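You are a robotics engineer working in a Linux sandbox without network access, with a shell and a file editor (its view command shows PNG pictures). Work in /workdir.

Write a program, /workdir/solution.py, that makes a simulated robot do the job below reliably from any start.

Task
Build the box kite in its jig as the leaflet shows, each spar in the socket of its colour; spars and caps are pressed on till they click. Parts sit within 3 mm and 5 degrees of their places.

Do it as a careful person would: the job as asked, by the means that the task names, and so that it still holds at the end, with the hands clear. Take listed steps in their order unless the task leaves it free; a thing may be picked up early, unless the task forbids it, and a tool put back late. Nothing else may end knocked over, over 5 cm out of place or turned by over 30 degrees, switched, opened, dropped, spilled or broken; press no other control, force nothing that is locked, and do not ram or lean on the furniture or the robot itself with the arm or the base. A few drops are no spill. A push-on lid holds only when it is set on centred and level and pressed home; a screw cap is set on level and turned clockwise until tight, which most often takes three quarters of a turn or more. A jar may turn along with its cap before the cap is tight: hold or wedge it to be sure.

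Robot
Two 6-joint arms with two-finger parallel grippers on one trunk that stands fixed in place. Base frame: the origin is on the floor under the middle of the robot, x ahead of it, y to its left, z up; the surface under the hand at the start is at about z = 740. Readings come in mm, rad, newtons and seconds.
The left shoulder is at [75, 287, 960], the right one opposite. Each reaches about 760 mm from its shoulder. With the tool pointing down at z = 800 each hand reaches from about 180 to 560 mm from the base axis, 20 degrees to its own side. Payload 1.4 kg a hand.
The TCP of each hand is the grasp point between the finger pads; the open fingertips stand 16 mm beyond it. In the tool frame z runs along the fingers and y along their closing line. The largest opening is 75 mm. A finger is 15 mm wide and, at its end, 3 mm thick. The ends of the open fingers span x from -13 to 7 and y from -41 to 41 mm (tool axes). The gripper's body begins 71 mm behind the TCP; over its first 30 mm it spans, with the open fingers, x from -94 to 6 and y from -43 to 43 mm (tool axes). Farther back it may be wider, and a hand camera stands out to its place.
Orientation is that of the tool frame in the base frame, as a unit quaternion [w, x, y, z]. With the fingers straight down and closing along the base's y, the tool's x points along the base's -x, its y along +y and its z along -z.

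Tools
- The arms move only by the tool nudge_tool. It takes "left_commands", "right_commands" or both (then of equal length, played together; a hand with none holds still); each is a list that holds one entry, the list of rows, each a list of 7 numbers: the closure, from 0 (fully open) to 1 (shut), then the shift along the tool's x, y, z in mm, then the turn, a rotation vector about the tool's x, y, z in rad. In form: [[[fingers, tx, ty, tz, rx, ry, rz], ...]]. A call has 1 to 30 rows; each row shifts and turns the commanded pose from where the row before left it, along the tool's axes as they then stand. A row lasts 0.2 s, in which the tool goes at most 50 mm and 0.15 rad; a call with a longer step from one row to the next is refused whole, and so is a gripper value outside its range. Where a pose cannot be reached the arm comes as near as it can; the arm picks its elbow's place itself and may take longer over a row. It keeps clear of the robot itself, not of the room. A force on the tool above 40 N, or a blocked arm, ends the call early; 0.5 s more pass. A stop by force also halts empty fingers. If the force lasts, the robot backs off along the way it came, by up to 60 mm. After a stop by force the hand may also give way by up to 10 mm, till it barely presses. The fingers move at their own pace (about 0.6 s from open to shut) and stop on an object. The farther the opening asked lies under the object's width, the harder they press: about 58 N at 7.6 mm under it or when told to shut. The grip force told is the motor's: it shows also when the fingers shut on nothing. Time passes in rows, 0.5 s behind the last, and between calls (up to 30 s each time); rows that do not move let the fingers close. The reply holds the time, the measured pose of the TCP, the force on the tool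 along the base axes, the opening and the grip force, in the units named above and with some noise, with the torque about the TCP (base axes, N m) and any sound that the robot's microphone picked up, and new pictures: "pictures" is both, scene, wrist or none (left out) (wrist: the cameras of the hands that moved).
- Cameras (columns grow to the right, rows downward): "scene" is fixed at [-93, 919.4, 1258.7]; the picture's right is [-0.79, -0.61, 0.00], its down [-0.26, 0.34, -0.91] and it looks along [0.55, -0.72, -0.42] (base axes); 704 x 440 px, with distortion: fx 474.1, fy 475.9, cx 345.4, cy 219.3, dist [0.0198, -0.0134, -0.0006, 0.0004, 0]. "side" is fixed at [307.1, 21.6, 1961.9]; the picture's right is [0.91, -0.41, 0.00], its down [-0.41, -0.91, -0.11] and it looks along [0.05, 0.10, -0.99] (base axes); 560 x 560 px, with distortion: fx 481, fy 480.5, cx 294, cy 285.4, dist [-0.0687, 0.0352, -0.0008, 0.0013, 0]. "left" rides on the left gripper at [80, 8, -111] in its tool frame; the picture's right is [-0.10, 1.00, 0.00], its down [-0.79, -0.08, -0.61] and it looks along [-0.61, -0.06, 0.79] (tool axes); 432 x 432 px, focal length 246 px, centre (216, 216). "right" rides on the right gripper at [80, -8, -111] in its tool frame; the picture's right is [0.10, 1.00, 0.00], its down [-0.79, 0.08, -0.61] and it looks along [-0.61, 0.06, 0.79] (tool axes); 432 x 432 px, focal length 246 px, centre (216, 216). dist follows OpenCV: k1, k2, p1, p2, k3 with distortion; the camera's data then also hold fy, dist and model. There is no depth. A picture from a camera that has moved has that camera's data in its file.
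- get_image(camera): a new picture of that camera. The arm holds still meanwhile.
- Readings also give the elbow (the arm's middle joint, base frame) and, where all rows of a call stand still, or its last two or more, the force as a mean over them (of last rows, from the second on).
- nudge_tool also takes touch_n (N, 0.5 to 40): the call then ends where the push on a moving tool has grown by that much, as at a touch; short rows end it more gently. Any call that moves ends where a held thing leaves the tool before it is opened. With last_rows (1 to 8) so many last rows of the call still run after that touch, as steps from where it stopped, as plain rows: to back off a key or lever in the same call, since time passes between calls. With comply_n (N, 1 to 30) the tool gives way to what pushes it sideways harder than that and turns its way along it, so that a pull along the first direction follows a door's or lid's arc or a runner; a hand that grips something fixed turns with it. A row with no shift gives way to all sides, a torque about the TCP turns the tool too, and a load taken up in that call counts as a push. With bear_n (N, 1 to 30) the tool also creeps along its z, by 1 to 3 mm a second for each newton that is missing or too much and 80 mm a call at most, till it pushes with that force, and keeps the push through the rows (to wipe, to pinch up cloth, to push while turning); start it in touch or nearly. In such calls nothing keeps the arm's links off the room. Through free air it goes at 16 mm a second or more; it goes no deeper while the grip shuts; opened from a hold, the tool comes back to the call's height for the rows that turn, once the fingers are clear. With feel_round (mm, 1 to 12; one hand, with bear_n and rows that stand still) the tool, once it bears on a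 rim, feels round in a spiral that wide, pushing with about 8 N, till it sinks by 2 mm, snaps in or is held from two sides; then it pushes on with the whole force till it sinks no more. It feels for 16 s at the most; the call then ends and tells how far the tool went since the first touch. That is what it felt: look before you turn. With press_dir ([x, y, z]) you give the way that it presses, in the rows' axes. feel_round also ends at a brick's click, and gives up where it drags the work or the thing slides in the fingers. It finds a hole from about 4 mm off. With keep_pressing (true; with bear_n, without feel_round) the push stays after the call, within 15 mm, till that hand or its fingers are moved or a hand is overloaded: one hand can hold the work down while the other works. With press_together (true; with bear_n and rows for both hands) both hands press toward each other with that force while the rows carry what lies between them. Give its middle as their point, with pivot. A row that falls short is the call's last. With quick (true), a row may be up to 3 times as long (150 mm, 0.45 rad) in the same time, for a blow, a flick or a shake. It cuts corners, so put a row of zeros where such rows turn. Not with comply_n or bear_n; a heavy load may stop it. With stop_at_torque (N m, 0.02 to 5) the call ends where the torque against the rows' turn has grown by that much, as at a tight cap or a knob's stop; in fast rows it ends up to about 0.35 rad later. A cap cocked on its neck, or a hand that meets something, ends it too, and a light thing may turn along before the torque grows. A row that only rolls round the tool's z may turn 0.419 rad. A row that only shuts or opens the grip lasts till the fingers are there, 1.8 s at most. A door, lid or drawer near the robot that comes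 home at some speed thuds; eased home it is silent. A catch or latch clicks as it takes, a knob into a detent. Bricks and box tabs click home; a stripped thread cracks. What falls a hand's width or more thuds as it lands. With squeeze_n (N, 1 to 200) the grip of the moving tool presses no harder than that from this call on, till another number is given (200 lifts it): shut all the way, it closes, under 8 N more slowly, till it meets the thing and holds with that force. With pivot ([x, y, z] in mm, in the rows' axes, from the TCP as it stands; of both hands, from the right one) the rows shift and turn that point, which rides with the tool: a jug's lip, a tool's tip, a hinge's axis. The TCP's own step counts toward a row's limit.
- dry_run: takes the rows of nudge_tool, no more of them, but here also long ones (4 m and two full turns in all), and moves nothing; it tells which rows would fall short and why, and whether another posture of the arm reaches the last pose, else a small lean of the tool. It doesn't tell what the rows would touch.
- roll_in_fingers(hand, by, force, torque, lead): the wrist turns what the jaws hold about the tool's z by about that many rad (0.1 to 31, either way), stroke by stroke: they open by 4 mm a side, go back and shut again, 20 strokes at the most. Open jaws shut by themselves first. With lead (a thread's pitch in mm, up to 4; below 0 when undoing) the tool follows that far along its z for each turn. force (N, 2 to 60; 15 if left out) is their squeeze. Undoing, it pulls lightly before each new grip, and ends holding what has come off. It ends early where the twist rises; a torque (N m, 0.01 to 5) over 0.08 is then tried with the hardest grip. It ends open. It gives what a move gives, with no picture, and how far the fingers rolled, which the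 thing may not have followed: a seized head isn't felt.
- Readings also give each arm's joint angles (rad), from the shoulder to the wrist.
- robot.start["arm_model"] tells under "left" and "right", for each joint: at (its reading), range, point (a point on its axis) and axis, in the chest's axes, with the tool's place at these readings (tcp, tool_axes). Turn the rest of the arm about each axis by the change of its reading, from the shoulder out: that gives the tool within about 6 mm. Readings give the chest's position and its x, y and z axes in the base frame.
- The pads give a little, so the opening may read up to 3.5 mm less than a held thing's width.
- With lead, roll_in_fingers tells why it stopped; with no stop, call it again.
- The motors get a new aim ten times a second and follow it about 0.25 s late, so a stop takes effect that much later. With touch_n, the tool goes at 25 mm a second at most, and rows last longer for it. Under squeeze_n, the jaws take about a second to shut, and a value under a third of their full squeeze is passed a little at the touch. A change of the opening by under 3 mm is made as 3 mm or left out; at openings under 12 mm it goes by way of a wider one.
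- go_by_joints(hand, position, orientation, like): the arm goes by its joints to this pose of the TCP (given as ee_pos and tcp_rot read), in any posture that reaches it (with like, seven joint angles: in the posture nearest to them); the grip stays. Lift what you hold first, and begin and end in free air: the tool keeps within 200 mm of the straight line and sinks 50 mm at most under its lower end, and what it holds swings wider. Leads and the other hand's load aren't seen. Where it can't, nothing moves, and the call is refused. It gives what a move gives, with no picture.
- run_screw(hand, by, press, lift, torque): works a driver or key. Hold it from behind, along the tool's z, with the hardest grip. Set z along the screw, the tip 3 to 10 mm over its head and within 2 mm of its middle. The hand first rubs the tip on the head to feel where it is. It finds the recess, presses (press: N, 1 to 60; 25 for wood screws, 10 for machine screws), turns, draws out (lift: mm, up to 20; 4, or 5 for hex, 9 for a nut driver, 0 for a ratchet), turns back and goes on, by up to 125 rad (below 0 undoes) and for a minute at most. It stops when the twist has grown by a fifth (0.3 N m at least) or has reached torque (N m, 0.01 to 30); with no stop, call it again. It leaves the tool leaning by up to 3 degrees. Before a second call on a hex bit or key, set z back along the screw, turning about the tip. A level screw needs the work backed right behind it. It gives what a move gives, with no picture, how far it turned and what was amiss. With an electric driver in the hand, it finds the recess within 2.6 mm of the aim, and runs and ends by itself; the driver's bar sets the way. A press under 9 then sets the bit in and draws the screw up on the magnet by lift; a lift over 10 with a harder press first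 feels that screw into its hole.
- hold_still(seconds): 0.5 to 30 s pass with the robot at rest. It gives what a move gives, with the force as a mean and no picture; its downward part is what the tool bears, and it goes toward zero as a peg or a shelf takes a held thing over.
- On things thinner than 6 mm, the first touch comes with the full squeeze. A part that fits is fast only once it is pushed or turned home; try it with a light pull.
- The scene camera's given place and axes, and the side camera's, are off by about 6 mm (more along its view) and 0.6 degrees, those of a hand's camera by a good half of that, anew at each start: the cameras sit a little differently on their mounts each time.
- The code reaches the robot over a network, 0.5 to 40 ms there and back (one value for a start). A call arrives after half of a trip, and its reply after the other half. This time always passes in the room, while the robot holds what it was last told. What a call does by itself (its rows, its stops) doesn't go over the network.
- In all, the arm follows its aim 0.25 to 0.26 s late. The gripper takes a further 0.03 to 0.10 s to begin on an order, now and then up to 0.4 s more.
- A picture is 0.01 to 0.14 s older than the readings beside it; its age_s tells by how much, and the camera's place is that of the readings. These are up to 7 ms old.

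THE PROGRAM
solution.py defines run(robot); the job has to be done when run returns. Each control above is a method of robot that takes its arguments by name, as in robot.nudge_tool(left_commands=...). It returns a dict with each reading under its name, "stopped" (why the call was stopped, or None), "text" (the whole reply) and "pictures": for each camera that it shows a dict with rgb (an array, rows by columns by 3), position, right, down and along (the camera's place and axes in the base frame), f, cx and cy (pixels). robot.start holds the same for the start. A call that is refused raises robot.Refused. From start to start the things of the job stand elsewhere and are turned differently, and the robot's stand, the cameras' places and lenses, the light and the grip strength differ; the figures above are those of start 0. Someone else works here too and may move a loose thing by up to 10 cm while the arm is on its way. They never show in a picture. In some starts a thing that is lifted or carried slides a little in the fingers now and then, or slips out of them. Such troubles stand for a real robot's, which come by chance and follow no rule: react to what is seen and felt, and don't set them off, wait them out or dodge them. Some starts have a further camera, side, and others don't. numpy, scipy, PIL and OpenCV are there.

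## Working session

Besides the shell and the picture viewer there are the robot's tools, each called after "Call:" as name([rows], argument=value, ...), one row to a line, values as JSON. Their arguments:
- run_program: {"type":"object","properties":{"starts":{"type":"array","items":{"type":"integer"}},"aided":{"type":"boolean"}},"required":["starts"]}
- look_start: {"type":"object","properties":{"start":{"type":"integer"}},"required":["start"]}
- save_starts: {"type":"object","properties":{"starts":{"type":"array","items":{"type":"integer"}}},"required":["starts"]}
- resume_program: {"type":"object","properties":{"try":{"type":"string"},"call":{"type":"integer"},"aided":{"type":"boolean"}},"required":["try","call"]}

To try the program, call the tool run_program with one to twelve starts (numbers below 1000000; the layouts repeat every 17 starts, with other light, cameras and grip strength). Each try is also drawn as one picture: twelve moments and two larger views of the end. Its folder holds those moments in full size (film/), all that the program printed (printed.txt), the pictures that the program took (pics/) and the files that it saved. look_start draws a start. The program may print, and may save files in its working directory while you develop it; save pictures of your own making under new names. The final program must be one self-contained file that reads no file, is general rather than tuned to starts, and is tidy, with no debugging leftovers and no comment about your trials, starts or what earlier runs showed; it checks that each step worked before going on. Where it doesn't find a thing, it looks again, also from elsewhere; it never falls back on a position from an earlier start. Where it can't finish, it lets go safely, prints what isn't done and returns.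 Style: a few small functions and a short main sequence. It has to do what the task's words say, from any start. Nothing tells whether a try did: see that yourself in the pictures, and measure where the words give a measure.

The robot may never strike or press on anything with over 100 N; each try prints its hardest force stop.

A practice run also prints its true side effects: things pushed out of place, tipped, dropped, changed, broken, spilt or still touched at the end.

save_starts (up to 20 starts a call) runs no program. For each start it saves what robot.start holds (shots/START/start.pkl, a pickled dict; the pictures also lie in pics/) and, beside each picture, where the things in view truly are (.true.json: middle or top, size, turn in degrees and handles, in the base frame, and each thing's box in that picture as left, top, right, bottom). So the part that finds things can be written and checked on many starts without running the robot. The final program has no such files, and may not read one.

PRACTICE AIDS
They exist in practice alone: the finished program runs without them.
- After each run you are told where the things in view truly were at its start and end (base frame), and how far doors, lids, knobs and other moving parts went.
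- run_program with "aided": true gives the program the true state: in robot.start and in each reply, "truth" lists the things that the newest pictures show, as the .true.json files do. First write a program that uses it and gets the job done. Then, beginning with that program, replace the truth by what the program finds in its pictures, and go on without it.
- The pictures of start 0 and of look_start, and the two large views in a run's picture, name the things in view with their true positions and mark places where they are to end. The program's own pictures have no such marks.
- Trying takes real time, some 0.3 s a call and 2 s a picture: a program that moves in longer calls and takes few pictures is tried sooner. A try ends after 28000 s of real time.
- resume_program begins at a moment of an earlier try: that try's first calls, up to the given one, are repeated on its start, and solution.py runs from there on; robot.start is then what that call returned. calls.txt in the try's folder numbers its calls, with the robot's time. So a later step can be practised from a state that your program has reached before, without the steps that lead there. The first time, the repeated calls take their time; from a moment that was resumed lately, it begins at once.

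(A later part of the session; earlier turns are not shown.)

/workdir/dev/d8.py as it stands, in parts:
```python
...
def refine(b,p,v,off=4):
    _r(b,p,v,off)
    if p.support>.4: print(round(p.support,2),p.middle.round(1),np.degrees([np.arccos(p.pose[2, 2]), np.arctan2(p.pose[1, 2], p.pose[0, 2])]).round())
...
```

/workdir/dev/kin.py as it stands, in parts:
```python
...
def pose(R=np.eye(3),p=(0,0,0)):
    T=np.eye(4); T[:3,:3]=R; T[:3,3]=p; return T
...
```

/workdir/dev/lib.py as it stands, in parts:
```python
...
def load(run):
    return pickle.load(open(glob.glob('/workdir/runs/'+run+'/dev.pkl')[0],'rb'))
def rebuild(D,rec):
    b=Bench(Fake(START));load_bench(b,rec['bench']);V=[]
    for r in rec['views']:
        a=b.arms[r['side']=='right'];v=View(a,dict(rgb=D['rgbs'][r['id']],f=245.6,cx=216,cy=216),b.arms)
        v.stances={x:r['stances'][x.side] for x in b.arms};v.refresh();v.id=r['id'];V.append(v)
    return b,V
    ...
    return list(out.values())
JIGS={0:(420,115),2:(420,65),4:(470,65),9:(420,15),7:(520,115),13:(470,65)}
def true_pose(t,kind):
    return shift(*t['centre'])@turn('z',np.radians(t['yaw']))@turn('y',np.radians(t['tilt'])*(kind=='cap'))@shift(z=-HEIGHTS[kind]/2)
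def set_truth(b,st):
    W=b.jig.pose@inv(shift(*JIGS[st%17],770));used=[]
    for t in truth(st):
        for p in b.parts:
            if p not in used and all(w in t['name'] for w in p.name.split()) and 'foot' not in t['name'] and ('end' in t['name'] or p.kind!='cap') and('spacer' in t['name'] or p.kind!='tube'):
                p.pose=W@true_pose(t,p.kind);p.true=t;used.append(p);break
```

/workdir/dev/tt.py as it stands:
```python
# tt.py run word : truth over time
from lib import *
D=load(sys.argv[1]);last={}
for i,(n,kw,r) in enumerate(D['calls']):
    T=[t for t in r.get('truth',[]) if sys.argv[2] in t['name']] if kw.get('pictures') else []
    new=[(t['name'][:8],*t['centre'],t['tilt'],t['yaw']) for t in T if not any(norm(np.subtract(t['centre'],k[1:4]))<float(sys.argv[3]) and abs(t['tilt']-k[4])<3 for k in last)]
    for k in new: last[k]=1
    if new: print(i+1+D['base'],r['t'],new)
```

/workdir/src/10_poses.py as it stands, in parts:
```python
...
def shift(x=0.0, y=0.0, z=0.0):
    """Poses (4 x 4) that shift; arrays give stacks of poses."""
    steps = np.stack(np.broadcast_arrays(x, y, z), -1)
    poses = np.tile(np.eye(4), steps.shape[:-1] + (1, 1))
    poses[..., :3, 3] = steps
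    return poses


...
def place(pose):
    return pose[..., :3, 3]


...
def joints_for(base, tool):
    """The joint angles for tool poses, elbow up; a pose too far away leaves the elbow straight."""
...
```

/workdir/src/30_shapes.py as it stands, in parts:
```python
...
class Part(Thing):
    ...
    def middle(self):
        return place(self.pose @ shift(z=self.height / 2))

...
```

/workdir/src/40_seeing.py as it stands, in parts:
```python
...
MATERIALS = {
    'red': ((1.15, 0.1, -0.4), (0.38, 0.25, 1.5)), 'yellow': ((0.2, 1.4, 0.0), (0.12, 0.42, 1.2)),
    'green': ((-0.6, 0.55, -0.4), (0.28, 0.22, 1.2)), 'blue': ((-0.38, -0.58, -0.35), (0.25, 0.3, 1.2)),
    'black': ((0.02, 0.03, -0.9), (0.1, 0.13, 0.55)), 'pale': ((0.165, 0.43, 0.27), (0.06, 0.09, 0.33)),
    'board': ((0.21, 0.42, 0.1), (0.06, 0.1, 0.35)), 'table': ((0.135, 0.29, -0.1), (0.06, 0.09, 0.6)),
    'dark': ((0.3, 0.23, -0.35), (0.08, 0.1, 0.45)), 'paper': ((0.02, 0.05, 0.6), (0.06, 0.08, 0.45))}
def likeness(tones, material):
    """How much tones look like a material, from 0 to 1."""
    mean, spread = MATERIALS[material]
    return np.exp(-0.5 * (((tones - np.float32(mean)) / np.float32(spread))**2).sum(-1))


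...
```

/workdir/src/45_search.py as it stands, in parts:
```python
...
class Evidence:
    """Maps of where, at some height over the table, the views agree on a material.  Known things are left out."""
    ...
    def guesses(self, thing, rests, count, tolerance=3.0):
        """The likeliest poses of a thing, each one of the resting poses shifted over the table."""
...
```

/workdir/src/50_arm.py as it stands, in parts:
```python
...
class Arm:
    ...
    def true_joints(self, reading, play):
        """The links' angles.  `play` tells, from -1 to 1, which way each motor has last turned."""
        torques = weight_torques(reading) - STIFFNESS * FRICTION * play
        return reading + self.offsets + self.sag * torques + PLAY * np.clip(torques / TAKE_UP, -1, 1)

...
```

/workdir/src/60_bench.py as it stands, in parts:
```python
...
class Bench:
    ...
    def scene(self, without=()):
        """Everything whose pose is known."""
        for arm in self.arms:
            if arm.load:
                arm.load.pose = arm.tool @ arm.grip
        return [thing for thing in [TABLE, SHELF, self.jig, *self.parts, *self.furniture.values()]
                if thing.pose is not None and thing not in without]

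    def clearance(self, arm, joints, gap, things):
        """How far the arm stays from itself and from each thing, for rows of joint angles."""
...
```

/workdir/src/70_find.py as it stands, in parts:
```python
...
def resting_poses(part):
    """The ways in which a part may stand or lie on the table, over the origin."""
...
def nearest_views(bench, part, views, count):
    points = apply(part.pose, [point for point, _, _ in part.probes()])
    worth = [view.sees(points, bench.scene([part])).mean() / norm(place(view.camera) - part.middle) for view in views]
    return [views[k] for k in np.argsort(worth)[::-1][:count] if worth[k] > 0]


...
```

View /workdir/runs/028_start6/film.png

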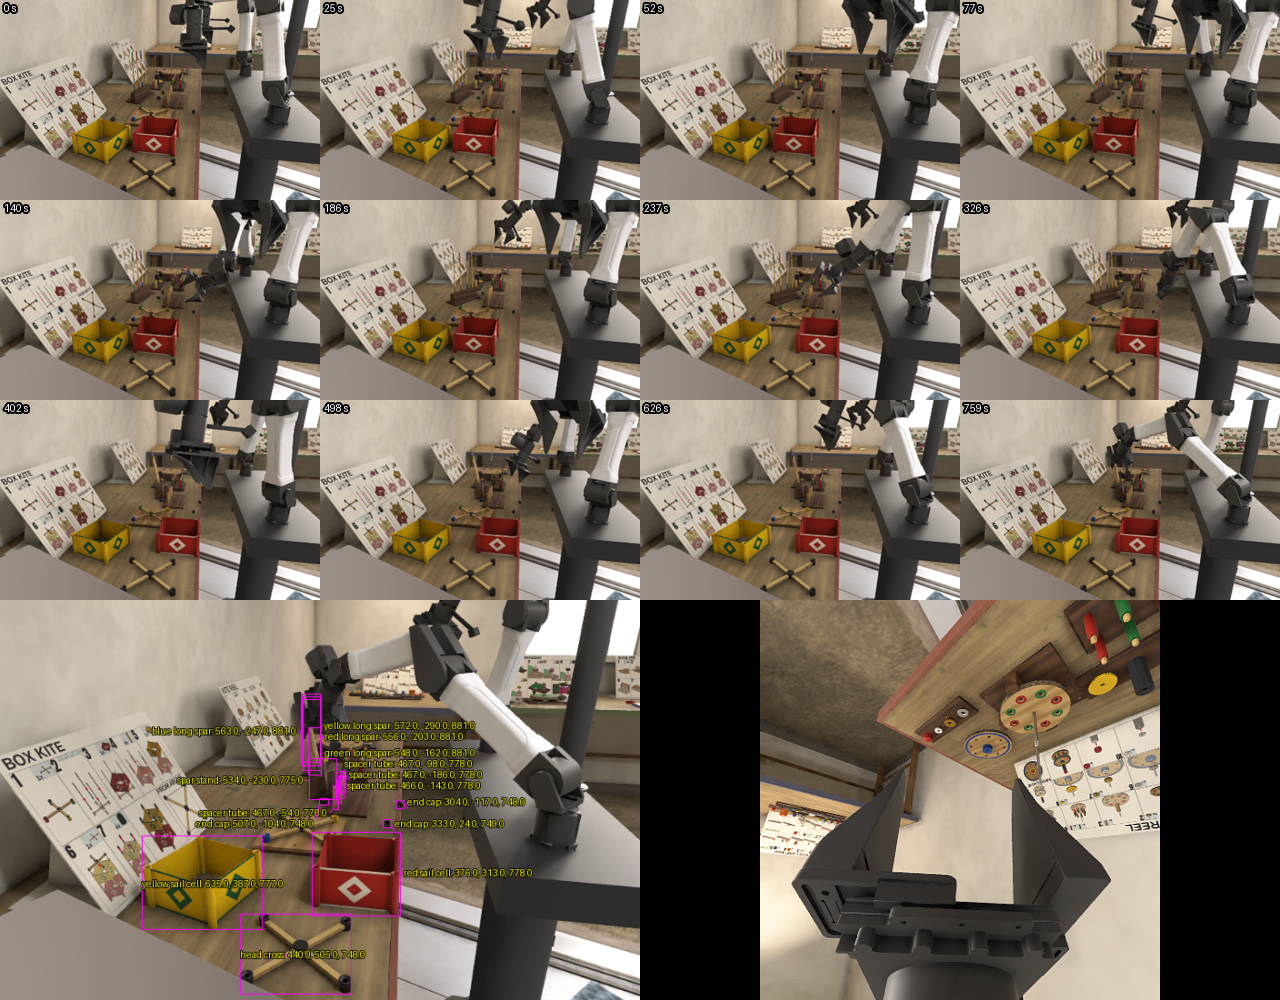

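```bash
cd /workdir/dev; python tt.py 028_start6 "" 4 | cut -c1-900 | head -30; sed -n 50,82p ../runs/028_start6/calls.txt | cut -c1-150
```

```text
5 11.4 [('spacer t', 468.0, -54.0, 778.0, 0, -90.0), ('spacer t', 468.0, -98.0, 778.0, 0, -90.0), ('spacer t', 468.0, -142.0, 778.0, 0, -90.0), ('spacer t', 468.0, -186.0, 778.0, 0, -90.0), ('red sail', 453.0, 324.0, 777.0, 0, 90.0), ('yellow s', 635.0, 387.0, 777.0, 0, 73.0), ('head cro', 440.0, 505.0, 748.0, 0, 96.0), ('red long', 644.0, -129.0, 876.0, 2, -105.0), ('end cap', 683.0, 168.0, 749.0, 123, 26.0), ('yellow l', 621.0, -214.0, 876.0, 2, -105.0), ('end cap', 531.0, -145.0, 748.0, 90, 109.0), ('green lo', 655.0, -86.0, 876.0, 2, -105.0), ('end cap', 522.0, -235.0, 749.0, 123, -95.0), ('blue lon', 632.0, -171.0, 876.0, 2, -105.0), ('end cap', 333.0, 24.0, 749.0, 123, -87.0), ('red rung', 426.0, -448.0, 782.0, 0, -90.0)]
11 22.4 [('foot cro', 520.0, 115.0, 759.0, 0, -90.0)]
19 38.7 [('parts bo', 440.0, -120.0, 752.0, 0, -90.0)]
31 65.0 [('green ru', 426.0, -364.0, 782.0, 0, -90.0)]
33 68.8 [('red rung', 426.0, -322.0, 782.0, 0, -90.0)]
56 157.7 [('yellow l', 616.0, -208.0, 876.0, 2, -106.0), ('spar sta', 634.0, -149.0, 768.0, 0, -105.0)]
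61 172.4 [('red long', 621.0, -95.0, 876.0, 2, -122.0), ('yellow l', 574.0, -169.0, 876.0, 2, -122.0), ('green lo', 644.0, -62.0, 876.0, 1, -122.0), ('end cap', 521.0, -226.0, 748.0, 87, 93.0), ('blue lon', 593.0, -134.0, 876.0, 1, -122.0)]
76 226.0 [('red sail', 376.0, 313.0, 778.0, 0, 91.0)]
103 336.0 [('end cap', 304.0, -117.0, 748.0, 90, -178.0)]
113 375.5 [('hub tube', 585.0, -325.0, 773.0, 0, -90.0)]
117 390.3 [('yellow l', 577.0, -173.0, 876.0, 3, -121.0), ('spar sta', 607.0, -117.0, 768.0, 0, -122.0)]
121 402.3 [('red long', 556.0, -203.0, 881.0, 14, -12.0), ('yellow l', 572.0, -290.0, 881.0, 14, -5.0), ('end cap', 507.0, -104.0, 748.0, 88, 125.0), ('green lo', 548.0, -162.0, 881.0, 14, -41.0), ('end cap', 484.0, -240.0, 749.0, 81, 3.0), ('blue lon', 563.0, -247.0, 881.0, 13, -50.0)]
238 697.4 [('spar sta', 534.0, -230.0, 775.0, 11, -80.0)]
241 708.5 [('rubber s', 580.0, -414.0, 783.0, 0, -90.0)]
244 716.4 [('green ru', 474.0, -322.0, 782.0, 0, -90.0)]
50 140.2 s nudge_tool
51 140.9 s nudge_tool
52 147.1 s nudge_tool
53 147.8 s nudge_tool
54 151.2 s nudge_tool
55 156.9 s nudge_tool
56 157.7 s nudge_tool
57 163.0 s nudge_tool
58 163.8 s nudge_tool
59 170.3 s nudge_tool
60 171.7 s nudge_tool
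61 172.4 s nudge_tool
62 178.5 s nudge_tool
63 179.2 s nudge_tool
64 185.8 s nudge_tool
65 190.6 s nudge_tool
66 197.3 s nudge_tool
67 198.0 s nudge_tool
68 203.8 s nudge_tool
69 204.5 s nudge_tool
70 210.4 s nudge_tool
71 211.1 s nudge_tool
72 217.1 s nudge_tool
73 217.8 s nudge_tool
74 224.3 s nudge_tool
75 225.3 s nudge_tool
76 226.0 s nudge_tool
77 230.8 s nudge_tool
78 237.3 s nudge_tool
79 238.4 s nudge_tool
80 239.2 s nudge_tool
81 245.7 s nudge_tool
82 246.5 s nudge_tool
```

```bash
cd /workdir/dev; cat > g1.py <<'E'
from lib import *
D=load('028_start6');b,V=rebuild(D,D['marks']['cal2']);set_truth(b,6)
def reading(r,a):
    tool = shift(*r[a.side + '_ee_pos']); tool[:3, :3] = Rotation.from_quat(np.roll(r[a.side + '_tcp_rot'], -1)).as_matrix()
    return joints_for(a.given_base, tool)
for i in list(range(44,80))+list(range(113,122)):
    n,kw,r=D['calls'][i-1];p=D['calls'][i-2][2]
    if kw.get('pictures'): continue
    a=b.arms['right_commands' in kw];q=np.linspace(reading(p,a),reading(r,a),40);q=a.true_joints(q,0*q)
    T=[t for t in b.scene() if t.name not in('table','shelf','clutter')];g=b.clearance(a,q,75,T)[1:].min(1)
    k=g.argsort()[:2]
    print(i,a.side,[(T[j].name,round(g[j])) for j in k],r[a.side+'_ee_pos'],r[a.side+'_wrist_force'])
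E
python g1.py
```

```text
Traceback (most recent call last):
  File "/workdir/dev/g1.py", line 2, in <module>
    D=load('028_start6');b,V=rebuild(D,D['marks']['cal2']);set_truth(b,6)
                                                           ~~~~~~~~~^^^^^
  File "/workdir/dev/lib.py", line 60, in set_truth
    W=b.jig.pose@inv(shift(*JIGS[st%17],770));used=[]
                            ~~~~^^^^^^^
KeyError: 6
```

```bash
cd /workdir/dev; python - <<'E'
import re
s=open('lib.py').read()
s=s.replace("JIGS={0:(420,115),2:(420,65),4:(470,65),9:(420,15),7:(520,115),13:(470,65)}","JIGS={0:(420,115),2:(420,65),4:(470,65),9:(420,15),7:(520,115),13:(470,65)}\ndef jig_xy(b): return 20+50*round((b.jig.pose[0,3]-20)/50),15+50*round((b.jig.pose[1,3]-15)/50)")
s=s.replace("shift(*JIGS[st%17],770)","shift(*jig_xy(b),770)")
open('lib.py','w').write(s)
E
python g1.py
```

```text
44 right [('jig', 35), ('red spar', 35)] [392.2, -19.6, 1059.7] [1.3, 2.0, 3.2]
46 right [('jig', 35), ('red spar', 35)] [485.9, 94.5, 898.2] [-0.5, -1.1, 1.0]
48 right [('jig', 35), ('red spar', 35)] [401.0, 185.0, 857.7] [0.0, 1.0, 0.4]
50 right [('red cell', 34), ('jig', 35)] [366.7, 57.4, 862.4] [0.3, 4.0, -1.1]
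52 right [('jig', 35), ('red spar', 35)] [386.9, -56.4, 854.0] [1.4, 1.8, -0.6]
54 right [('jig', 35), ('red spar', 35)] [395.5, -90.4, 926.8] [0.0, 1.4, -3.0]
55 right [('yellow spar', -4), ('blue spar', 31)] [562.5, -97.7, 896.8] [-5.7, 0.7, 0.4]
57 right [('yellow spar', -1), ('rack', 20)] [477.7, -110.2, 909.0] [-5.6, 1.4, 0.0]
59 right [('yellow spar', -12), ('blue spar', 20)] [418.3, -18.5, 930.4] [2.8, 0.5, -0.5]
60 right [('jig', 35), ('red spar', 35)] [417.3, -17.9, 933.1] [3.7, 0.4, 0.1]
62 right [('jig', 35), ('red spar', 35)] [335.3, 55.4, 929.2] [1.4, 1.4, -1.6]
64 right [('jig', 35), ('red spar', 35)] [442.6, -403.4, 1029.0] [1.2, 0.2, -1.5]
65 right [('jig', 35), ('red spar', 35)] [222.0, -509.0, 1115.1] [0.6, 0.1, -1.5]
66 left [('red cell', 32), ('jig', 35)] [475.8, 176.7, 879.1] [-0.4, 0.0, 1.5]
68 left [('red cell', 32), ('jig', 35)] [515.7, 148.0, 871.0] [-6.9, 0.2, 0.3]
70 left [('jig', 35), ('red spar', 35)] [352.8, 21.9, 907.0] [0.8, -1.3, -0.4]
72 left [('jig', 35), ('red spar', 35)] [489.5, 53.6, 873.1] [-3.1, 1.7, -0.5]
74 left [('red cell', 25), ('jig', 35)] [392.8, 308.2, 886.1] [2.1, 0.8, -0.5]
75 left [('jig', 35), ('red spar', 35)] [392.7, 308.8, 886.3] [1.9, 0.6, -0.3]
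77 left [('jig', 35), ('red spar', 35)] [506.2, 298.1, 1264.9] [-2.0, -1.3, -5.7]
78 left [('jig', 35), ('red spar', 35)] [404.9, 144.5, 909.9] [2.1, -1.2, 0.4]
79 left [('jig', 35), ('red spar', 35)] [402.2, 144.9, 908.7] [1.5, -0.1, -0.2]
114 right [('yellow spar', -3), ('blue spar', 28)] [281.7, -265.4, 995.3] [0.2, -0.5, 1.0]
115 right [('jig', 35), ('red spar', 35)] [269.4, -271.0, 989.4] [2.3, -0.1, 2.2]
116 right [('yellow spar', 10), ('jig', 35)] [583.0, -171.4, 919.4] [-3.6, -2.0, -0.3]
118 right [('yellow spar', 10), ('blue spar', 30)] [232.3, -511.2, 1109.8] [0.8, 1.0, -2.9]
119 right [('jig', 35), ('red spar', 35)] [221.5, -507.4, 1112.8] [0.5, -0.2, -1.3]
120 left [('jig', 35), ('red spar', 35)] [307.0, 495.1, 1036.1] [-2.5, -2.3, -2.0]
```

```bash
cd /workdir/dev; ls ../runs/*/dev.pkl | tr '\n' ' '; cat > g2.py <<'E'
from lib import *
for run in sys.argv[1:]:
    D=load(run);b,V=rebuild(D,D['marks']['cal2']);s=int(run.split('start')[1]);set_truth(b,s);V=V[:20]
    for known in ([],[p for p in b.parts if p.kind in('cell','cross')]+[b.jig]):
        E=Evidence(V,known);out=[]
        for p in b.parts[:4]:
            G=E.guesses(p,resting_poses(p)[0],40,6);d=[norm(place(g)[:2]-p.middle[:2]) for g in G];k=int(np.argmin(d))
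            q=copy.copy(p);q.pose=G[k];keep=p.pose;p.pose=None;vs=nearest_views(b,q,V,6);refine(b,q,vs);p.pose=keep
            out.append((p.colour,k,round(d[k]),round(q.support,2)))
        print(run,len(known),out)
E
python g2.py 028_start{1,2,3,5,6,8} 2>&1 | sed 's/np.float64//g'
```

```text
../runs/012_start0/dev.pkl ../runs/013_start0/dev.pkl ../runs/014_start0/dev.pkl ../runs/014_start2/dev.pkl ../runs/014_start4/dev.pkl ../runs/014_start9/dev.pkl ../runs/015_start0/dev.pkl ../runs/015_start13/dev.pkl ../runs/015_start4/dev.pkl ../runs/015_start7/dev.pkl ../runs/016_start7/dev.pkl ../runs/017_start0/dev.pkl ../runs/017_start7/dev.pkl ../runs/018_start0/dev.pkl ../runs/019_start0/dev.pkl ../runs/020_start0/dev.pkl ../runs/021_start0/dev.pkl ../runs/022_start0/dev.pkl ../runs/023_start0/dev.pkl ../runs/024_start0/dev.pkl ../runs/025_start0/dev.pkl ../runs/026_start0/dev.pkl ../runs/027_start0/dev.pkl ../runs/028_start1/dev.pkl ../runs/028_start2/dev.pkl ../runs/028_start3/dev.pkl ../runs/028_start5/dev.pkl ../runs/028_start6/dev.pkl ../runs/028_start8/dev.pkl 028_start1 0 [('red', 6, 1, (0.9)), ('blue', 0, 2, (0.83)), ('green', 0, 1, (0.91)), ('yellow', 9, 2, (0.93))]
028_start1 4 [('red', 2, 1, (0.9)), ('blue', 0, 2, (0.83)), ('green', 0, 1, (0.91)), ('yellow', 5, 2, (0.93))]
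028_start2 0 [('red', 6, 1, (0.89)), ('blue', 0, 2, (0.85)), ('green', 2, 1, (0.89)), ('yellow', 0, 1, (0.91))]
028_start2 4 [('red', 4, 1, (0.89)), ('blue', 0, 2, (0.85)), ('green', 2, 1, (0.89)), ('yellow', 0, 1, (0.91))]
028_start3 0 [('red', 10, 2, (0.87)), ('blue', 1, 4, (0.82)), ('green', 2, 1, (0.91)), ('yellow', 11, 3, (0.88))]
028_start3 4 [('red', 4, 2, (0.87)), ('blue', 0, 4, (0.82)), ('green', 2, 1, (0.91)), ('yellow', 2, 3, (0.88))]
028_start5 0 [('red', 2, 2, (0.91)), ('blue', 0, 0, (0.87)), ('green', 2, 3, (0.9)), ('yellow', 5, 1, (0.93))]
028_start5 4 [('red', 1, 2, (0.91)), ('blue', 0, 0, (0.87)), ('green', 2, 3, (0.9)), ('yellow', 1, 1, (0.93))]
028_start6 0 [('red', 10, 2, (0.84)), ('blue', 1, 1, (0.81)), ('green', 1, 2, (0.86)), ('yellow', 9, 8, (0.91))]
028_start6 4 [('red', 2, 2, (0.84)), ('blue', 0, 1, (0.81)), ('green', 1, 2, (0.86)), ('yellow', 3, 8, (0.91))]
028_start8 0 [('red', 4, 1, (0.84)), ('blue', 0, 2, (0.81)), ('green', 2, 1, (0.87)), ('yellow', 0, 2, (0.91))]
028_start8 4 [('red', 2, 1, (0.84)), ('blue', 0, 2, (0.81)), ('green', 2, 1, (0.87)), ('yellow', 0, 2, (0.91))]
```

```bash
cd /workdir/dev; cat > g3.py <<'E'
from lib import *
_map=Evidence.map
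for run in sys.argv[1:]:
    D=load(run);b,V=rebuild(D,D['marks']['cal2']);s=int(run.split('start')[1]);set_truth(b,s);V=V[:20]
    for name in ('plain','sat','tophat','both'):
        E=Evidence(V,[]);out=[]
        if name in('sat','both'): E.map=lambda *a,E=E:0.2*np.tanh(_map(E,*a)/0.2)
        if name in('tophat','both'):
            for m in MATERIALS: E.pictures[m]=[cv2.morphologyEx(likeness(v.tones,m),cv2.MORPH_TOPHAT,np.ones((15,15))) for v in V]
        for p in b.parts[:4]+b.parts[7:]:
            G=E.guesses(p,resting_poses(p)[0],40,6 if p.kind=='spar' else 3);d=[norm(place(g@shift(z=p.height/2))[:2]-p.middle[:2]) for g in G];k=int(np.argmin(d))
            out.append('%d/%d'%(k,round(d[k])))
        print(run,name,*out)
E
python g3.py 028_start{1,2,3,5,6,8} 2>&1 | sed 's/np.float64//g'
```

```text
028_start1 plain 6/1 0/2 0/1 9/2 4/5 1/3 3/5 0/2 2/3 3/6 0/2 1/3
028_start1 sat 5/1 0/2 0/1 9/2 5/3 2/3 4/1 0/3 2/3 3/6 0/2 1/3
028_start1 tophat 4/1 0/2 0/1 9/2 4/5 1/3 3/5 0/2 1/3 2/6 3/2 0/3
028_start1 both 3/1 0/2 0/1 8/2 5/3 2/3 4/1 0/3 1/3 2/6 3/2 0/3
028_start2 plain 6/1 0/2 2/1 0/1 1/4 0/5 3/3 2/3 3/1 1/3 2/3 0/0
028_start2 sat 6/1 0/3 2/1 0/1 2/2 0/2 3/3 1/3 3/3 2/6 1/3 0/0
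028_start2 tophat 4/1 0/2 2/1 0/1 1/4 0/5 3/3 2/3 3/1 1/3 2/3 0/0
028_start2 both 5/1 0/1 2/1 0/1 2/2 0/2 3/3 1/3 3/3 1/3 2/3 0/0
028_start3 plain 10/2 1/4 2/1 11/3 2/3 1/3 3/2 0/4 0/2 4/4 1/6 2/5
028_start3 sat 7/2 0/4 2/6 9/3 1/3 0/3 3/2 2/1 0/2 4/4 1/4 2/5
028_start3 tophat 6/2 1/4 2/1 10/3 2/3 1/3 3/2 0/4 1/4 4/4 0/6 3/5
028_start3 both 6/2 0/4 2/6 8/3 1/3 0/3 3/2 2/1 1/4 4/4 0/4 3/5
028_start5 plain 2/2 0/0 2/3 5/1 0/3 1/5 3/4 2/3 0/3 1/2 2/2 3/1
028_start5 sat 5/2 0/0 1/3 4/1 0/3 1/2 4/4 3/3 0/3 1/2 3/2 2/1
028_start5 tophat 0/2 0/0 2/3 5/1 0/3 1/5 3/4 2/3 1/3 0/2 2/2 3/1
028_start5 both 4/2 0/0 1/3 4/1 0/3 1/2 4/4 3/3 1/3 0/2 2/2 3/1
028_start6 plain 10/2 1/1 1/2 9/8 3/4 1/4 2/5 0/2 3/2 0/2 4/4 1/4
028_start6 sat 8/1 0/1 0/2 9/15 4/1 3/1 2/2 0/2 3/2 0/1 4/2 1/3
028_start6 tophat 7/2 1/1 1/2 9/8 3/4 1/4 2/5 0/2 3/2 0/2 4/4 1/4
028_start6 both 6/1 0/1 0/2 9/15 4/1 3/1 2/2 0/2 3/2 0/1 4/2 1/4
028_start8 plain 4/1 0/2 2/1 0/2 1/2 2/2 3/2 0/4 0/4 1/3 3/3 2/6
028_start8 sat 3/5 0/6 1/3 0/7 1/2 3/2 2/2 0/2 0/4 1/2 3/5 2/2
028_start8 tophat 2/1 0/2 2/1 0/2 0/2 2/2 3/2 1/4 0/4 1/3 4/3 2/6
028_start8 both 2/5 0/6 1/3 0/7 1/2 4/2 2/2 0/2 0/4 1/2 4/5 2/2
```

```bash
cd /workdir/dev; python tt.py 028_start1 "spacer" 6 | cut -c1-200 | tail -22; grep -n -v "find" ../runs/028_start1/printed.txt | cut -c1-230 | tail -42
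```

```text
5 8.0 [('spacer t', 475.0, -41.0, 778.0, 0, -89.0), ('spacer t', 476.0, -85.0, 778.0, 0, -89.0), ('spacer t', 477.0, -129.0, 778.0, 0, -89.0), ('spacer t', 478.0, -173.0, 778.0, 0, -89.0)]
379 1082.6 [('spacer t', 587.0, 180.0, 1054.0, 1, -149.0)]
400 1144.1 [('spacer t', 584.0, 181.0, 875.0, 0, -149.0)]
490 1388.7 [('spacer t', 586.0, 180.0, 935.0, 0, -106.0)]
583 1644.2 [('spacer t', 585.0, 179.0, 995.0, 0, -132.0)]
722 2020.2 [('spacer t', 64.0, -340.0, 6.0, 90, -54.0)]
88:tube left -5.77 [ 476. -176.  779.] [65. 65. 75.] [-7.  4. 53.] 70.0
89:  relook [ 0.1 -1.3 -0.9] [0.2 0.3 2.1] 0.66 132 [ 0.1 -1.3 -1.3] 0.75 56
90:  at [-4.2 -0.2  1.8  0.1 -0.6 -0.2] gap 12.8 [-4.2 -0.2  1.7  0.1 -0.6 -0.3] lifted 12.8
91:  sight 3 grip [ 0.2 -0.   1.4  0.1  0.1 -0.2] 0.79 148 kite [ 0.  -0.6 -0.8 -0.1  0.   0.1] 0.65 330 rel [ 1.6  0.3 19.1  0.3  0.3  0.1] true ([586.0, 180.0, 1058.0], 0, -120.0)
92:1.0   in [  0.1   0.1 -21.6]
93:  down 0.0 [ 3.2 -5.8 55.9]
94:trouble: the tube is not seen in its seat
100:MARK tube 8 call 547 wall 1136 cpu 151
101:tube left -5.75 [473. -44. 779.] [65. 65. 75.] [-7.  1. 53.] 70.0
102:  relook [ 2.6 -0.2 -1.2] [-0.1  0.4  0.1] 0.8 126 [ 2.2 -1.1 -0.9] 0.86 60
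103:  at [-1.2 -1.5  0.5  0.1 -0.2  0.2] gap 12.6 [-1.2 -1.5  0.5  0.1 -0.2 -0.1] lifted 12.6
104:  sight 3 grip [ 1.3  0.2 -1.2  0.2  0.  -0.7] 0.68 137 kite [ 0.5  0.6 -0.6  0.   0.1 -0.2] 0.6 415 rel [-2.1  1.4 18.4 -0.3 -0.3  0.4] true ([585.0, 182.0, 1058.0], 1, -137.0)
105:2.7 1.0   in [ -0.   -0.1 -21.3]
106:  down 0.0 [ 20.3  -7.8 111.8]
107:trouble: the tube is not seen in its seat
113:MARK tube 9 call 671 wall 1358 cpu 173
114:tube left -5.77 [475. -88. 778.] [65. 65. 75.] [-7.  1. 53.] 70.0
115:  relook [-0.6 -0.7 -0.4] [-0.3 -0.2  1.1] 0.86 132 [-0.3 -0.9 -0.5] 0.87 66
116:  at [-0.4  0.1  0.3 -0.  -0.1  0.1] gap 12.0 [ 1.   1.2 -0.  -0.2  0.1  0.2] lifted 12.0
117:  sight 3 grip [-0.3  0.2 -0.2 -0.1  0.6 -0.5] 0.72 140 kite [-1.8 -0.1  0.1  0.1  0.1  0.4] 0.22 264 rel [ 1.3  1.6 15.8 -0.6  1.   0. ] true ([585.0, 182.0, 1055.0], 1, -140.0)
118:  sight 3 grip [ 0.3  0.3 -1.  -0.1  0.3 -0.3] 0.84 137 kite [-1.6 -0.2 -0.8  0.2  0.1  0.5] 0.3 383 rel [ 1.5 -0.3 17.1 -0.7  0.4 -0.5] true ([585.0, 179.0, 1056.0], 1, -140.0)
119:  sight 3 grip [-0.1  0.1 -1.5 -0.1  0.7 -0.3] 0.72 140 kite [ 0.3 -0.1 -0.1  0.1  0.2 -0.2] 0.33 448 rel [-1.7  1.4 16.2 -0.1  0.9  0.4] true ([585.0, 181.0, 1055.0], 1, -140.0)
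120:  sight 3 grip [ 0.1  0.4 -1.2 -0.1  0.2 -0.4] 0.77 138 kite [ 1.  -0.9 -0.7  0.  -0.   0.1] 0.29 417 rel [-1.9  1.9 17.1 -0.4  0.5  0.3] true ([585.0, 181.0, 1056.0], 1, -140.0)
121:trouble: the tube does not go on
122:  better 809 1.0 0.36
123:  [719] heard: thud, thud
130:MARK tube 10 call 828 wall 1690 cpu 209
131:Traceback (most recent call last):
132:  File "solution.py", line 1495, in run
133:    try: _run(Spy(robot))
134:         ~~~~^^^^^^^^^^^^
135:  File "solution.py", line 1433, in run
136:    persist(bench, build_in, *step)
137:    ~~~~~~~^^^^^^^^^^^^^^^^^^^^^^^^
138:  File "solution.py", line 1421, in persist
139:    if step(bench, *details):
140:       ~~~~^^^^^^^^^^^^^^^^^
141:  File "solution.py", line 1398, in build_in
142:    DEV['searches'] = DEV.get('searches', 0) + 1; assert DEV['searches'] < 2  # dev
143:                                                         ^^^^^^^^^^^^^^^^^^^
144:AssertionError
145:MARK end call 828 wall 1690 cpu 209
```

```bash
cd /workdir/dev; cat > g4.py <<'E'
from lib import *
D=load(sys.argv[1])
for i in range(int(sys.argv[2]),int(sys.argv[3])+1):
    n,kw,r=D['calls'][i-1-D['base']];s=kw.get('hand') or ('right' if 'right_commands' in kw else 'left')
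    R=Rotation.from_quat(np.roll(r[s+'_tcp_rot'],-1)).as_matrix()
    print(i,r['t'],n[:5],s,len(kw.get(s+'_commands',[[]])[0]),'P' if kw.get('pictures') else '',r[s+'_ee_pos'],'z',R[:,2],'y',R[:,1],r[s+'_finger_gap'],r[s+'_wrist_force'],r['stopped'] or '')
E
python g4.py 028_start1 712 721; python - <<'E'
import json,glob
for s in range(17):
    T={}
    for f in glob.glob(f'/workdir/shots/{s}/pics/*.true.json'):
        for t in json.load(open(f))['things']: T[t['name'],tuple(t['centre'])]=t
    g=lambda w:[tuple(int(v) for v in t['centre'][:2]) for t in T.values() if w in t['name']]
    print(s,'jig',g('foot'),'cells',g('sail'),'X',g('head c'),'caps',g('end cap'),'spar',g('long')[:1],'tube',g('spacer')[:1])
E
```

```text
712 1988.1 nudge right 10  [103.0, -501.3, 1172.5] z [-0.07 -0.79 -0.6 ] y [ 0.8   0.32 -0.51] 75.0 [2.2, 1.6, 2.5] 
713 1991.0 nudge right 12  [220.4, -492.7, 1108.0] z [ 0.32 -0.36 -0.88] y [0.78 0.62 0.03] 75.0 [-0.9, 1.4, -2.9] 
714 1998.3 nudge left 20  [305.6, 300.7, 1106.5] z [ 0.43 -0.36 -0.83] y [ 0.38  0.9  -0.2 ] 12.0 [2.4, 0.2, 2.4] 
715 2004.8 nudge left 30  [300.8, -149.4, 1000.7] z [-0.03 -0.49 -0.87] y [-0.34  0.82 -0.45] 12.0 [0.0, 1.7, 0.9] 
716 2006.7 nudge left 7  [275.7, -182.8, 985.0] z [-0.07 -0.48 -0.87] y [-0.39  0.82 -0.42] 12.0 [-1.8, 3.6, -1.6] 
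717 2009.2 nudge left 10  [299.3, -124.1, 788.7] z [-0.24 -0.25 -0.94] y [-0.69  0.72 -0.02] 12.0 [-1.0, 0.4, 0.8] 
718 2012.8 nudge left 15  [299.6, -127.2, 761.7] z [-0.24 -0.25 -0.94] y [-0.69  0.72 -0.01] 12.0 [-2.8, 3.4, 2.7] 
719 2014.1 nudge left 3  [294.1, -121.6, 762.3] z [-0.26 -0.22 -0.94] y [-0.69  0.72  0.02] 33.8 [-2.1, 2.8, 4.7] 
720 2016.8 nudge left 11  [312.1, -113.4, 801.5] z [-0.24 -0.25 -0.94] y [-0.69  0.72 -0.02] 34.0 [1.1, -1.7, -1.6] 
721 2019.5 nudge left 9  [283.2, -115.3, 833.1] z [-0.02 -0.   -1.  ] y [-0.53  0.85  0.01] 74.8 [3.2, -3.4, -1.3] 
0 jig [] cells [(329, 305), (519, 346)] X [(321, 513)] caps [(261, 37), (298, 88), (366, -19), (258, 141)] spar [(572, -100)] tube [(444, -102)]
1 jig [] cells [(410, 446), (630, 297)] X [(631, 514)] caps [(539, -261), (348, 142), (342, -174), (397, 217)] spar [(683, -81)] tube [(475, -41)]
2 jig [] cells [(395, 265), (585, 274)] X [(465, 463)] caps [(243, -112), (273, 206), (226, 25), (469, -116)] spar [(598, -83)] tube [(368, -104)]
3 jig [] cells [(328, 279), (511, 267)] X [(407, 457)] caps [(304, 131), (301, -290), (218, -191), (328, -250)] spar [(608, -109)] tube [(477, -102)]
4 jig [] cells [(344, 283), (557, 235)] X [(431, 486)] caps [(274, -180), (658, -205), (337, 12), (761, -49)] spar [(549, -140)] tube [(398, -130)]
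5 jig [] cells [(353, 270), (537, 264)] X [(499, 457)] caps [(283, -129), (339, 58), (534, -249), (288, 18)] spar [(642, -79)] tube [(433, -131)]
6 jig [] cells [(453, 324), (635, 387)] X [(440, 505)] caps [(683, 168), (531, -145), (522, -235), (333, 24)] spar [(644, -129)] tube [(468, -54)]
7 jig [] cells [(417, 293), (640, 375)] X [(406, 495)] caps [(340, 41), (732, -13), (391, 80), (351, -247)] spar [(578, -120)] tube [(476, -40)]
8 jig [] cells [(373, 267), (564, 273)] X [(440, 465)] caps [(344, -10), (624, 76), (300, -260), (304, -80)] spar [(527, -182)] tube [(427, -122)]
9 jig [] cells [(318, 265), (528, 235)] X [(499, 410)] caps [(577, -112), (592, -368), (406, -265), (318, -343)] spar [(496, -233)] tube [(352, -128)]
10 jig [] cells [(435, 268), (649, 253)] X [(457, 465)] caps [(404, -169), (379, 1), (722, -280), (348, -191)] spar [(646, -110)] tube [(489, -136)]
11 jig [] cells [(398, 277), (592, 271)] X [(421, 466)] caps [(460, -219), (482, -351), (323, 31), (312, -92)] spar [(652, -142)] tube [(480, -136)]
12 jig [] cells [(363, 315), (565, 315)] X [(526, 505)] caps [(275, 160), (326, 200), (316, 27), (311, -109)] spar [(568, -75)] tube [(453, -50)]
13 jig [] cells [(360, 259), (581, 262)] X [(438, 458)] caps [(324, -41), (718, -133), (600, -61), (289, -275)] spar [(518, -127)] tube [(394, -117)]
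14 jig [] cells [(420, 318), (615, 320)] X [(482, 521)] caps [(683, 187), (574, -26), (458, -243), (342, -131)] spar [(660, -98)] tube [(469, -39)]
15 jig [] cells [(386, 284), (636, 52)] X [(602, 278)] caps [(285, -40), (357, -8), (329, 86), (301, -196)] spar [(543, -135)] tube [(421, -114)]
16 jig [] cells [(316, 356), (510, 259)] X [(500, 462)] caps [(309, 176), (307, -34), (240, 26), (297, -82)] spar [(609, -136)] tube [(414, -149)]
```

```bash
cd /workdir/dev; cat ed.py; grep -h "push\| in \[" ../runs/028_start*/printed.txt | cut -c1-110 | head -48; grep -h "confirm" ../runs/028_start[125]/printed.txt | cut -c1-120
```

```text
import glob
def sub(f,*pairs):
    p=glob.glob('/workdir/src/'+f+'*.py')[0] if not f.startswith('/') else f
    s=open(p).read()
    for a,b in zip(pairs[::2],pairs[1::2]):
        if isinstance(a,tuple):
            i=s.index(a[0]);j=s.index(a[1],i) if a[1] else len(s);s=s[:i]+b+s[j:]
        else:
            assert s.count(a)==1,(s.count(a),a);s=s.replace(a,b)
    open(p,'w').write(s)
1.6 1.9 2.5 2.4 1.7 2.5   in [  1.   -1.5 -16. ]
  push 15 True [ -1.2  -4.8 -10.5] [-2.3, -1.6, 17.7] 4.8
0.3   in [ -1.1  -0.1 -16.5]
  push 9 True [-2.  -0.4 -4.4] [-3.6, -2.1, 11.0] 4.8
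1.7 1.3 2.2 1.7 0.5   in [ 0.4  1.7 -3.5]
  push 4 False [-0.7  1.2 -0.3] [-0.4, -1.9, 4.9] 4.8
  push 15 True [-1.9 -1.4 -6.9] [0.4, -0.7, 18.0] 4.8
0.5   in [ -0.2  -0.4 -16.1]
  push 15 True [-1.7 -4.5 -6.2] [-0.2, 0.3, 17.3] 4.8
2.0 0.6   in [ -0.3  -0.2 -21. ]
2.3 1.1 1.1   in [ -0.5   0.1 -20.2]
1.0   in [  0.1   0.1 -21.6]
2.7 1.0   in [ -0.   -0.1 -21.3]
2.9 1.5 1.0   in [ 0.8  1.3 -1.7]
  push 4 False [-0.2 -1.6  0.6] [-1.0, -1.6, 4.1] 4.8
  push 18 True [-2.2 -4.9 -4.8] [-1.4, 0.5, 17.4] 4.8
1.9 2.8 1.1 0.8   in [  0.   -0.2 -16.1]
  push 18 True [ -4.8   1.4 -10.5] [0.1, 0.7, 19.6] 4.8
1.3 3.3 0.9   in [  0.5   0.  -16.4]
  push 15 True [-0.9 -2.8 -2.6] [0.2, 0.8, 16.6] 4.8
0.3   in [ -0.6  -0.8 -16.3]
  push 12 True [-1.6 -2.2 -0.7] [-0.2, 1.9, 14.1] 4.8
0.6   in [ -0.   -1.  -20.7]
0.3   in [ -0.8   0.7 -18.6]
1.7 0.8   in [ -0.2   0.5 -20.8]
1.9 1.2 0.9   in [ -0.3   0.1 -20. ]
2.8 2.6 1.2 0.8   in [  0.5  -0.  -16.1]
  push 18 True [-2.9 -2.2 -7.5] [0.6, 0.8, 17.1] 4.8
1.6 1.9 0.4   in [ -0.2   0.1 -17.2]
  push 12 True [-1.8 -1.3 -5.8] [-2.6, -1.2, 11.6] 4.8
1.5 1.4 2.8 1.5 0.6   in [ -0.5   0.4 -16.8]
  push 15 True [-2.9 -0.  -5.4] [0.8, -1.7, 14.4] 4.8
1.8 1.5 1.0   in [ 3.7  1.7 -3.9]
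  push 4 False [ 2.1 -0.5 -1.2] [-0.2, 0.3, 5.2] 4.7
  push 15 True [-0.1  0.1 -8.9] [-0.9, -2.1, 14.9] 4.7
0.3   in [  0.3  -0.1 -16.4]
  push 12 True [-1.1  1.8 -5.1] [-1.7, -3.1, 12.3] 4.9
1.7 2.4 2.1 0.8   in [ 1.7 -0.4 -1.1]
  push 4 False [-1.2 -0.4  0.2] [0.1, -0.7, 4.5] 4.9
  push 15 True [-3.4  0.2 -5.4] [0.8, 1.7, 15.0] 4.9
2.5 1.4 1.9 1.7 1.9 1.0   in [  0.2  -0.5 -15.4]
  push 12 True [-2.9  0.5 -3.3] [0.8, 1.0, 10.9] 4.1
0.9   in [  0.5   0.2 -19.1]
1.4 0.5   in [  0.1   0.2 -19.3]
0.9   in [  0.3  -0.5 -22.5]
1.5 0.2   in [  0.3  -0.  -20.6]
0.9   in [  0.3   0.8 -18.4]
0.4   in [  0.5   0.4 -16.3]
  confirm 2 [ 1.  -0.2  0.5] 0.84 444 ([586.0, 180.0, 881.0], 0, -61.0)
  confirm 2 [0.5 0.4 0.5] 0.85 381 ([585.0, 50.0, 881.0], 0, -44.0)
  confirm 2 [0.5 0.2 0.6] 0.8 487 ([455.0, 180.0, 881.0], 0, -44.0)
  confirm 2 [1.3 0.6 0.2] 0.81 438 ([455.0, 50.0, 881.0], 0, -41.0)
  confirm 2 [-0.9  0.5  0.6] 0.71 759 ([520.0, 116.0, 807.0], 0, 91.0)
  confirm 2 [ 0.6 -0.   0.4] 0.92 296 ([485.0, 129.0, 881.0], 0, -59.0)
  confirm 2 [ 0.1 -0.5  0.8] 0.84 454 ([485.0, -1.0, 881.0], 0, -129.0)
  confirm 2 [ 0.9  0.  -0.5] 0.87 393 ([355.0, 129.0, 881.0], 0, -124.0)
  confirm 2 [0.7 0.6 0.1] 0.83 482 ([355.0, 0.0, 881.0], 0, -142.0)
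  confirm 2 [ 0.6 -1.   0.9] 0.77 750 ([421.0, 65.0, 807.0], 0, 90.0)
  confirm 2 [ 0.1 -0.2  1. ] 0.8 480 ([535.0, 129.0, 881.0], 0, -83.0)
  confirm 2 [0.1 0.6 0.8] 0.77 467 ([535.0, 0.0, 881.0], 0, -124.0)
  confirm 2 [-0.1  0.4  0.5] 0.81 408 ([405.0, 130.0, 881.0], 0, -107.0)
  confirm 2 [0.6 1.  0.4] 0.72 489 ([404.0, 1.0, 881.0], 0, -116.0)
  confirm 2 [-0.9  0.4  1.2] 0.76 649 ([469.0, 65.0, 807.0], 0, -180.0)
```

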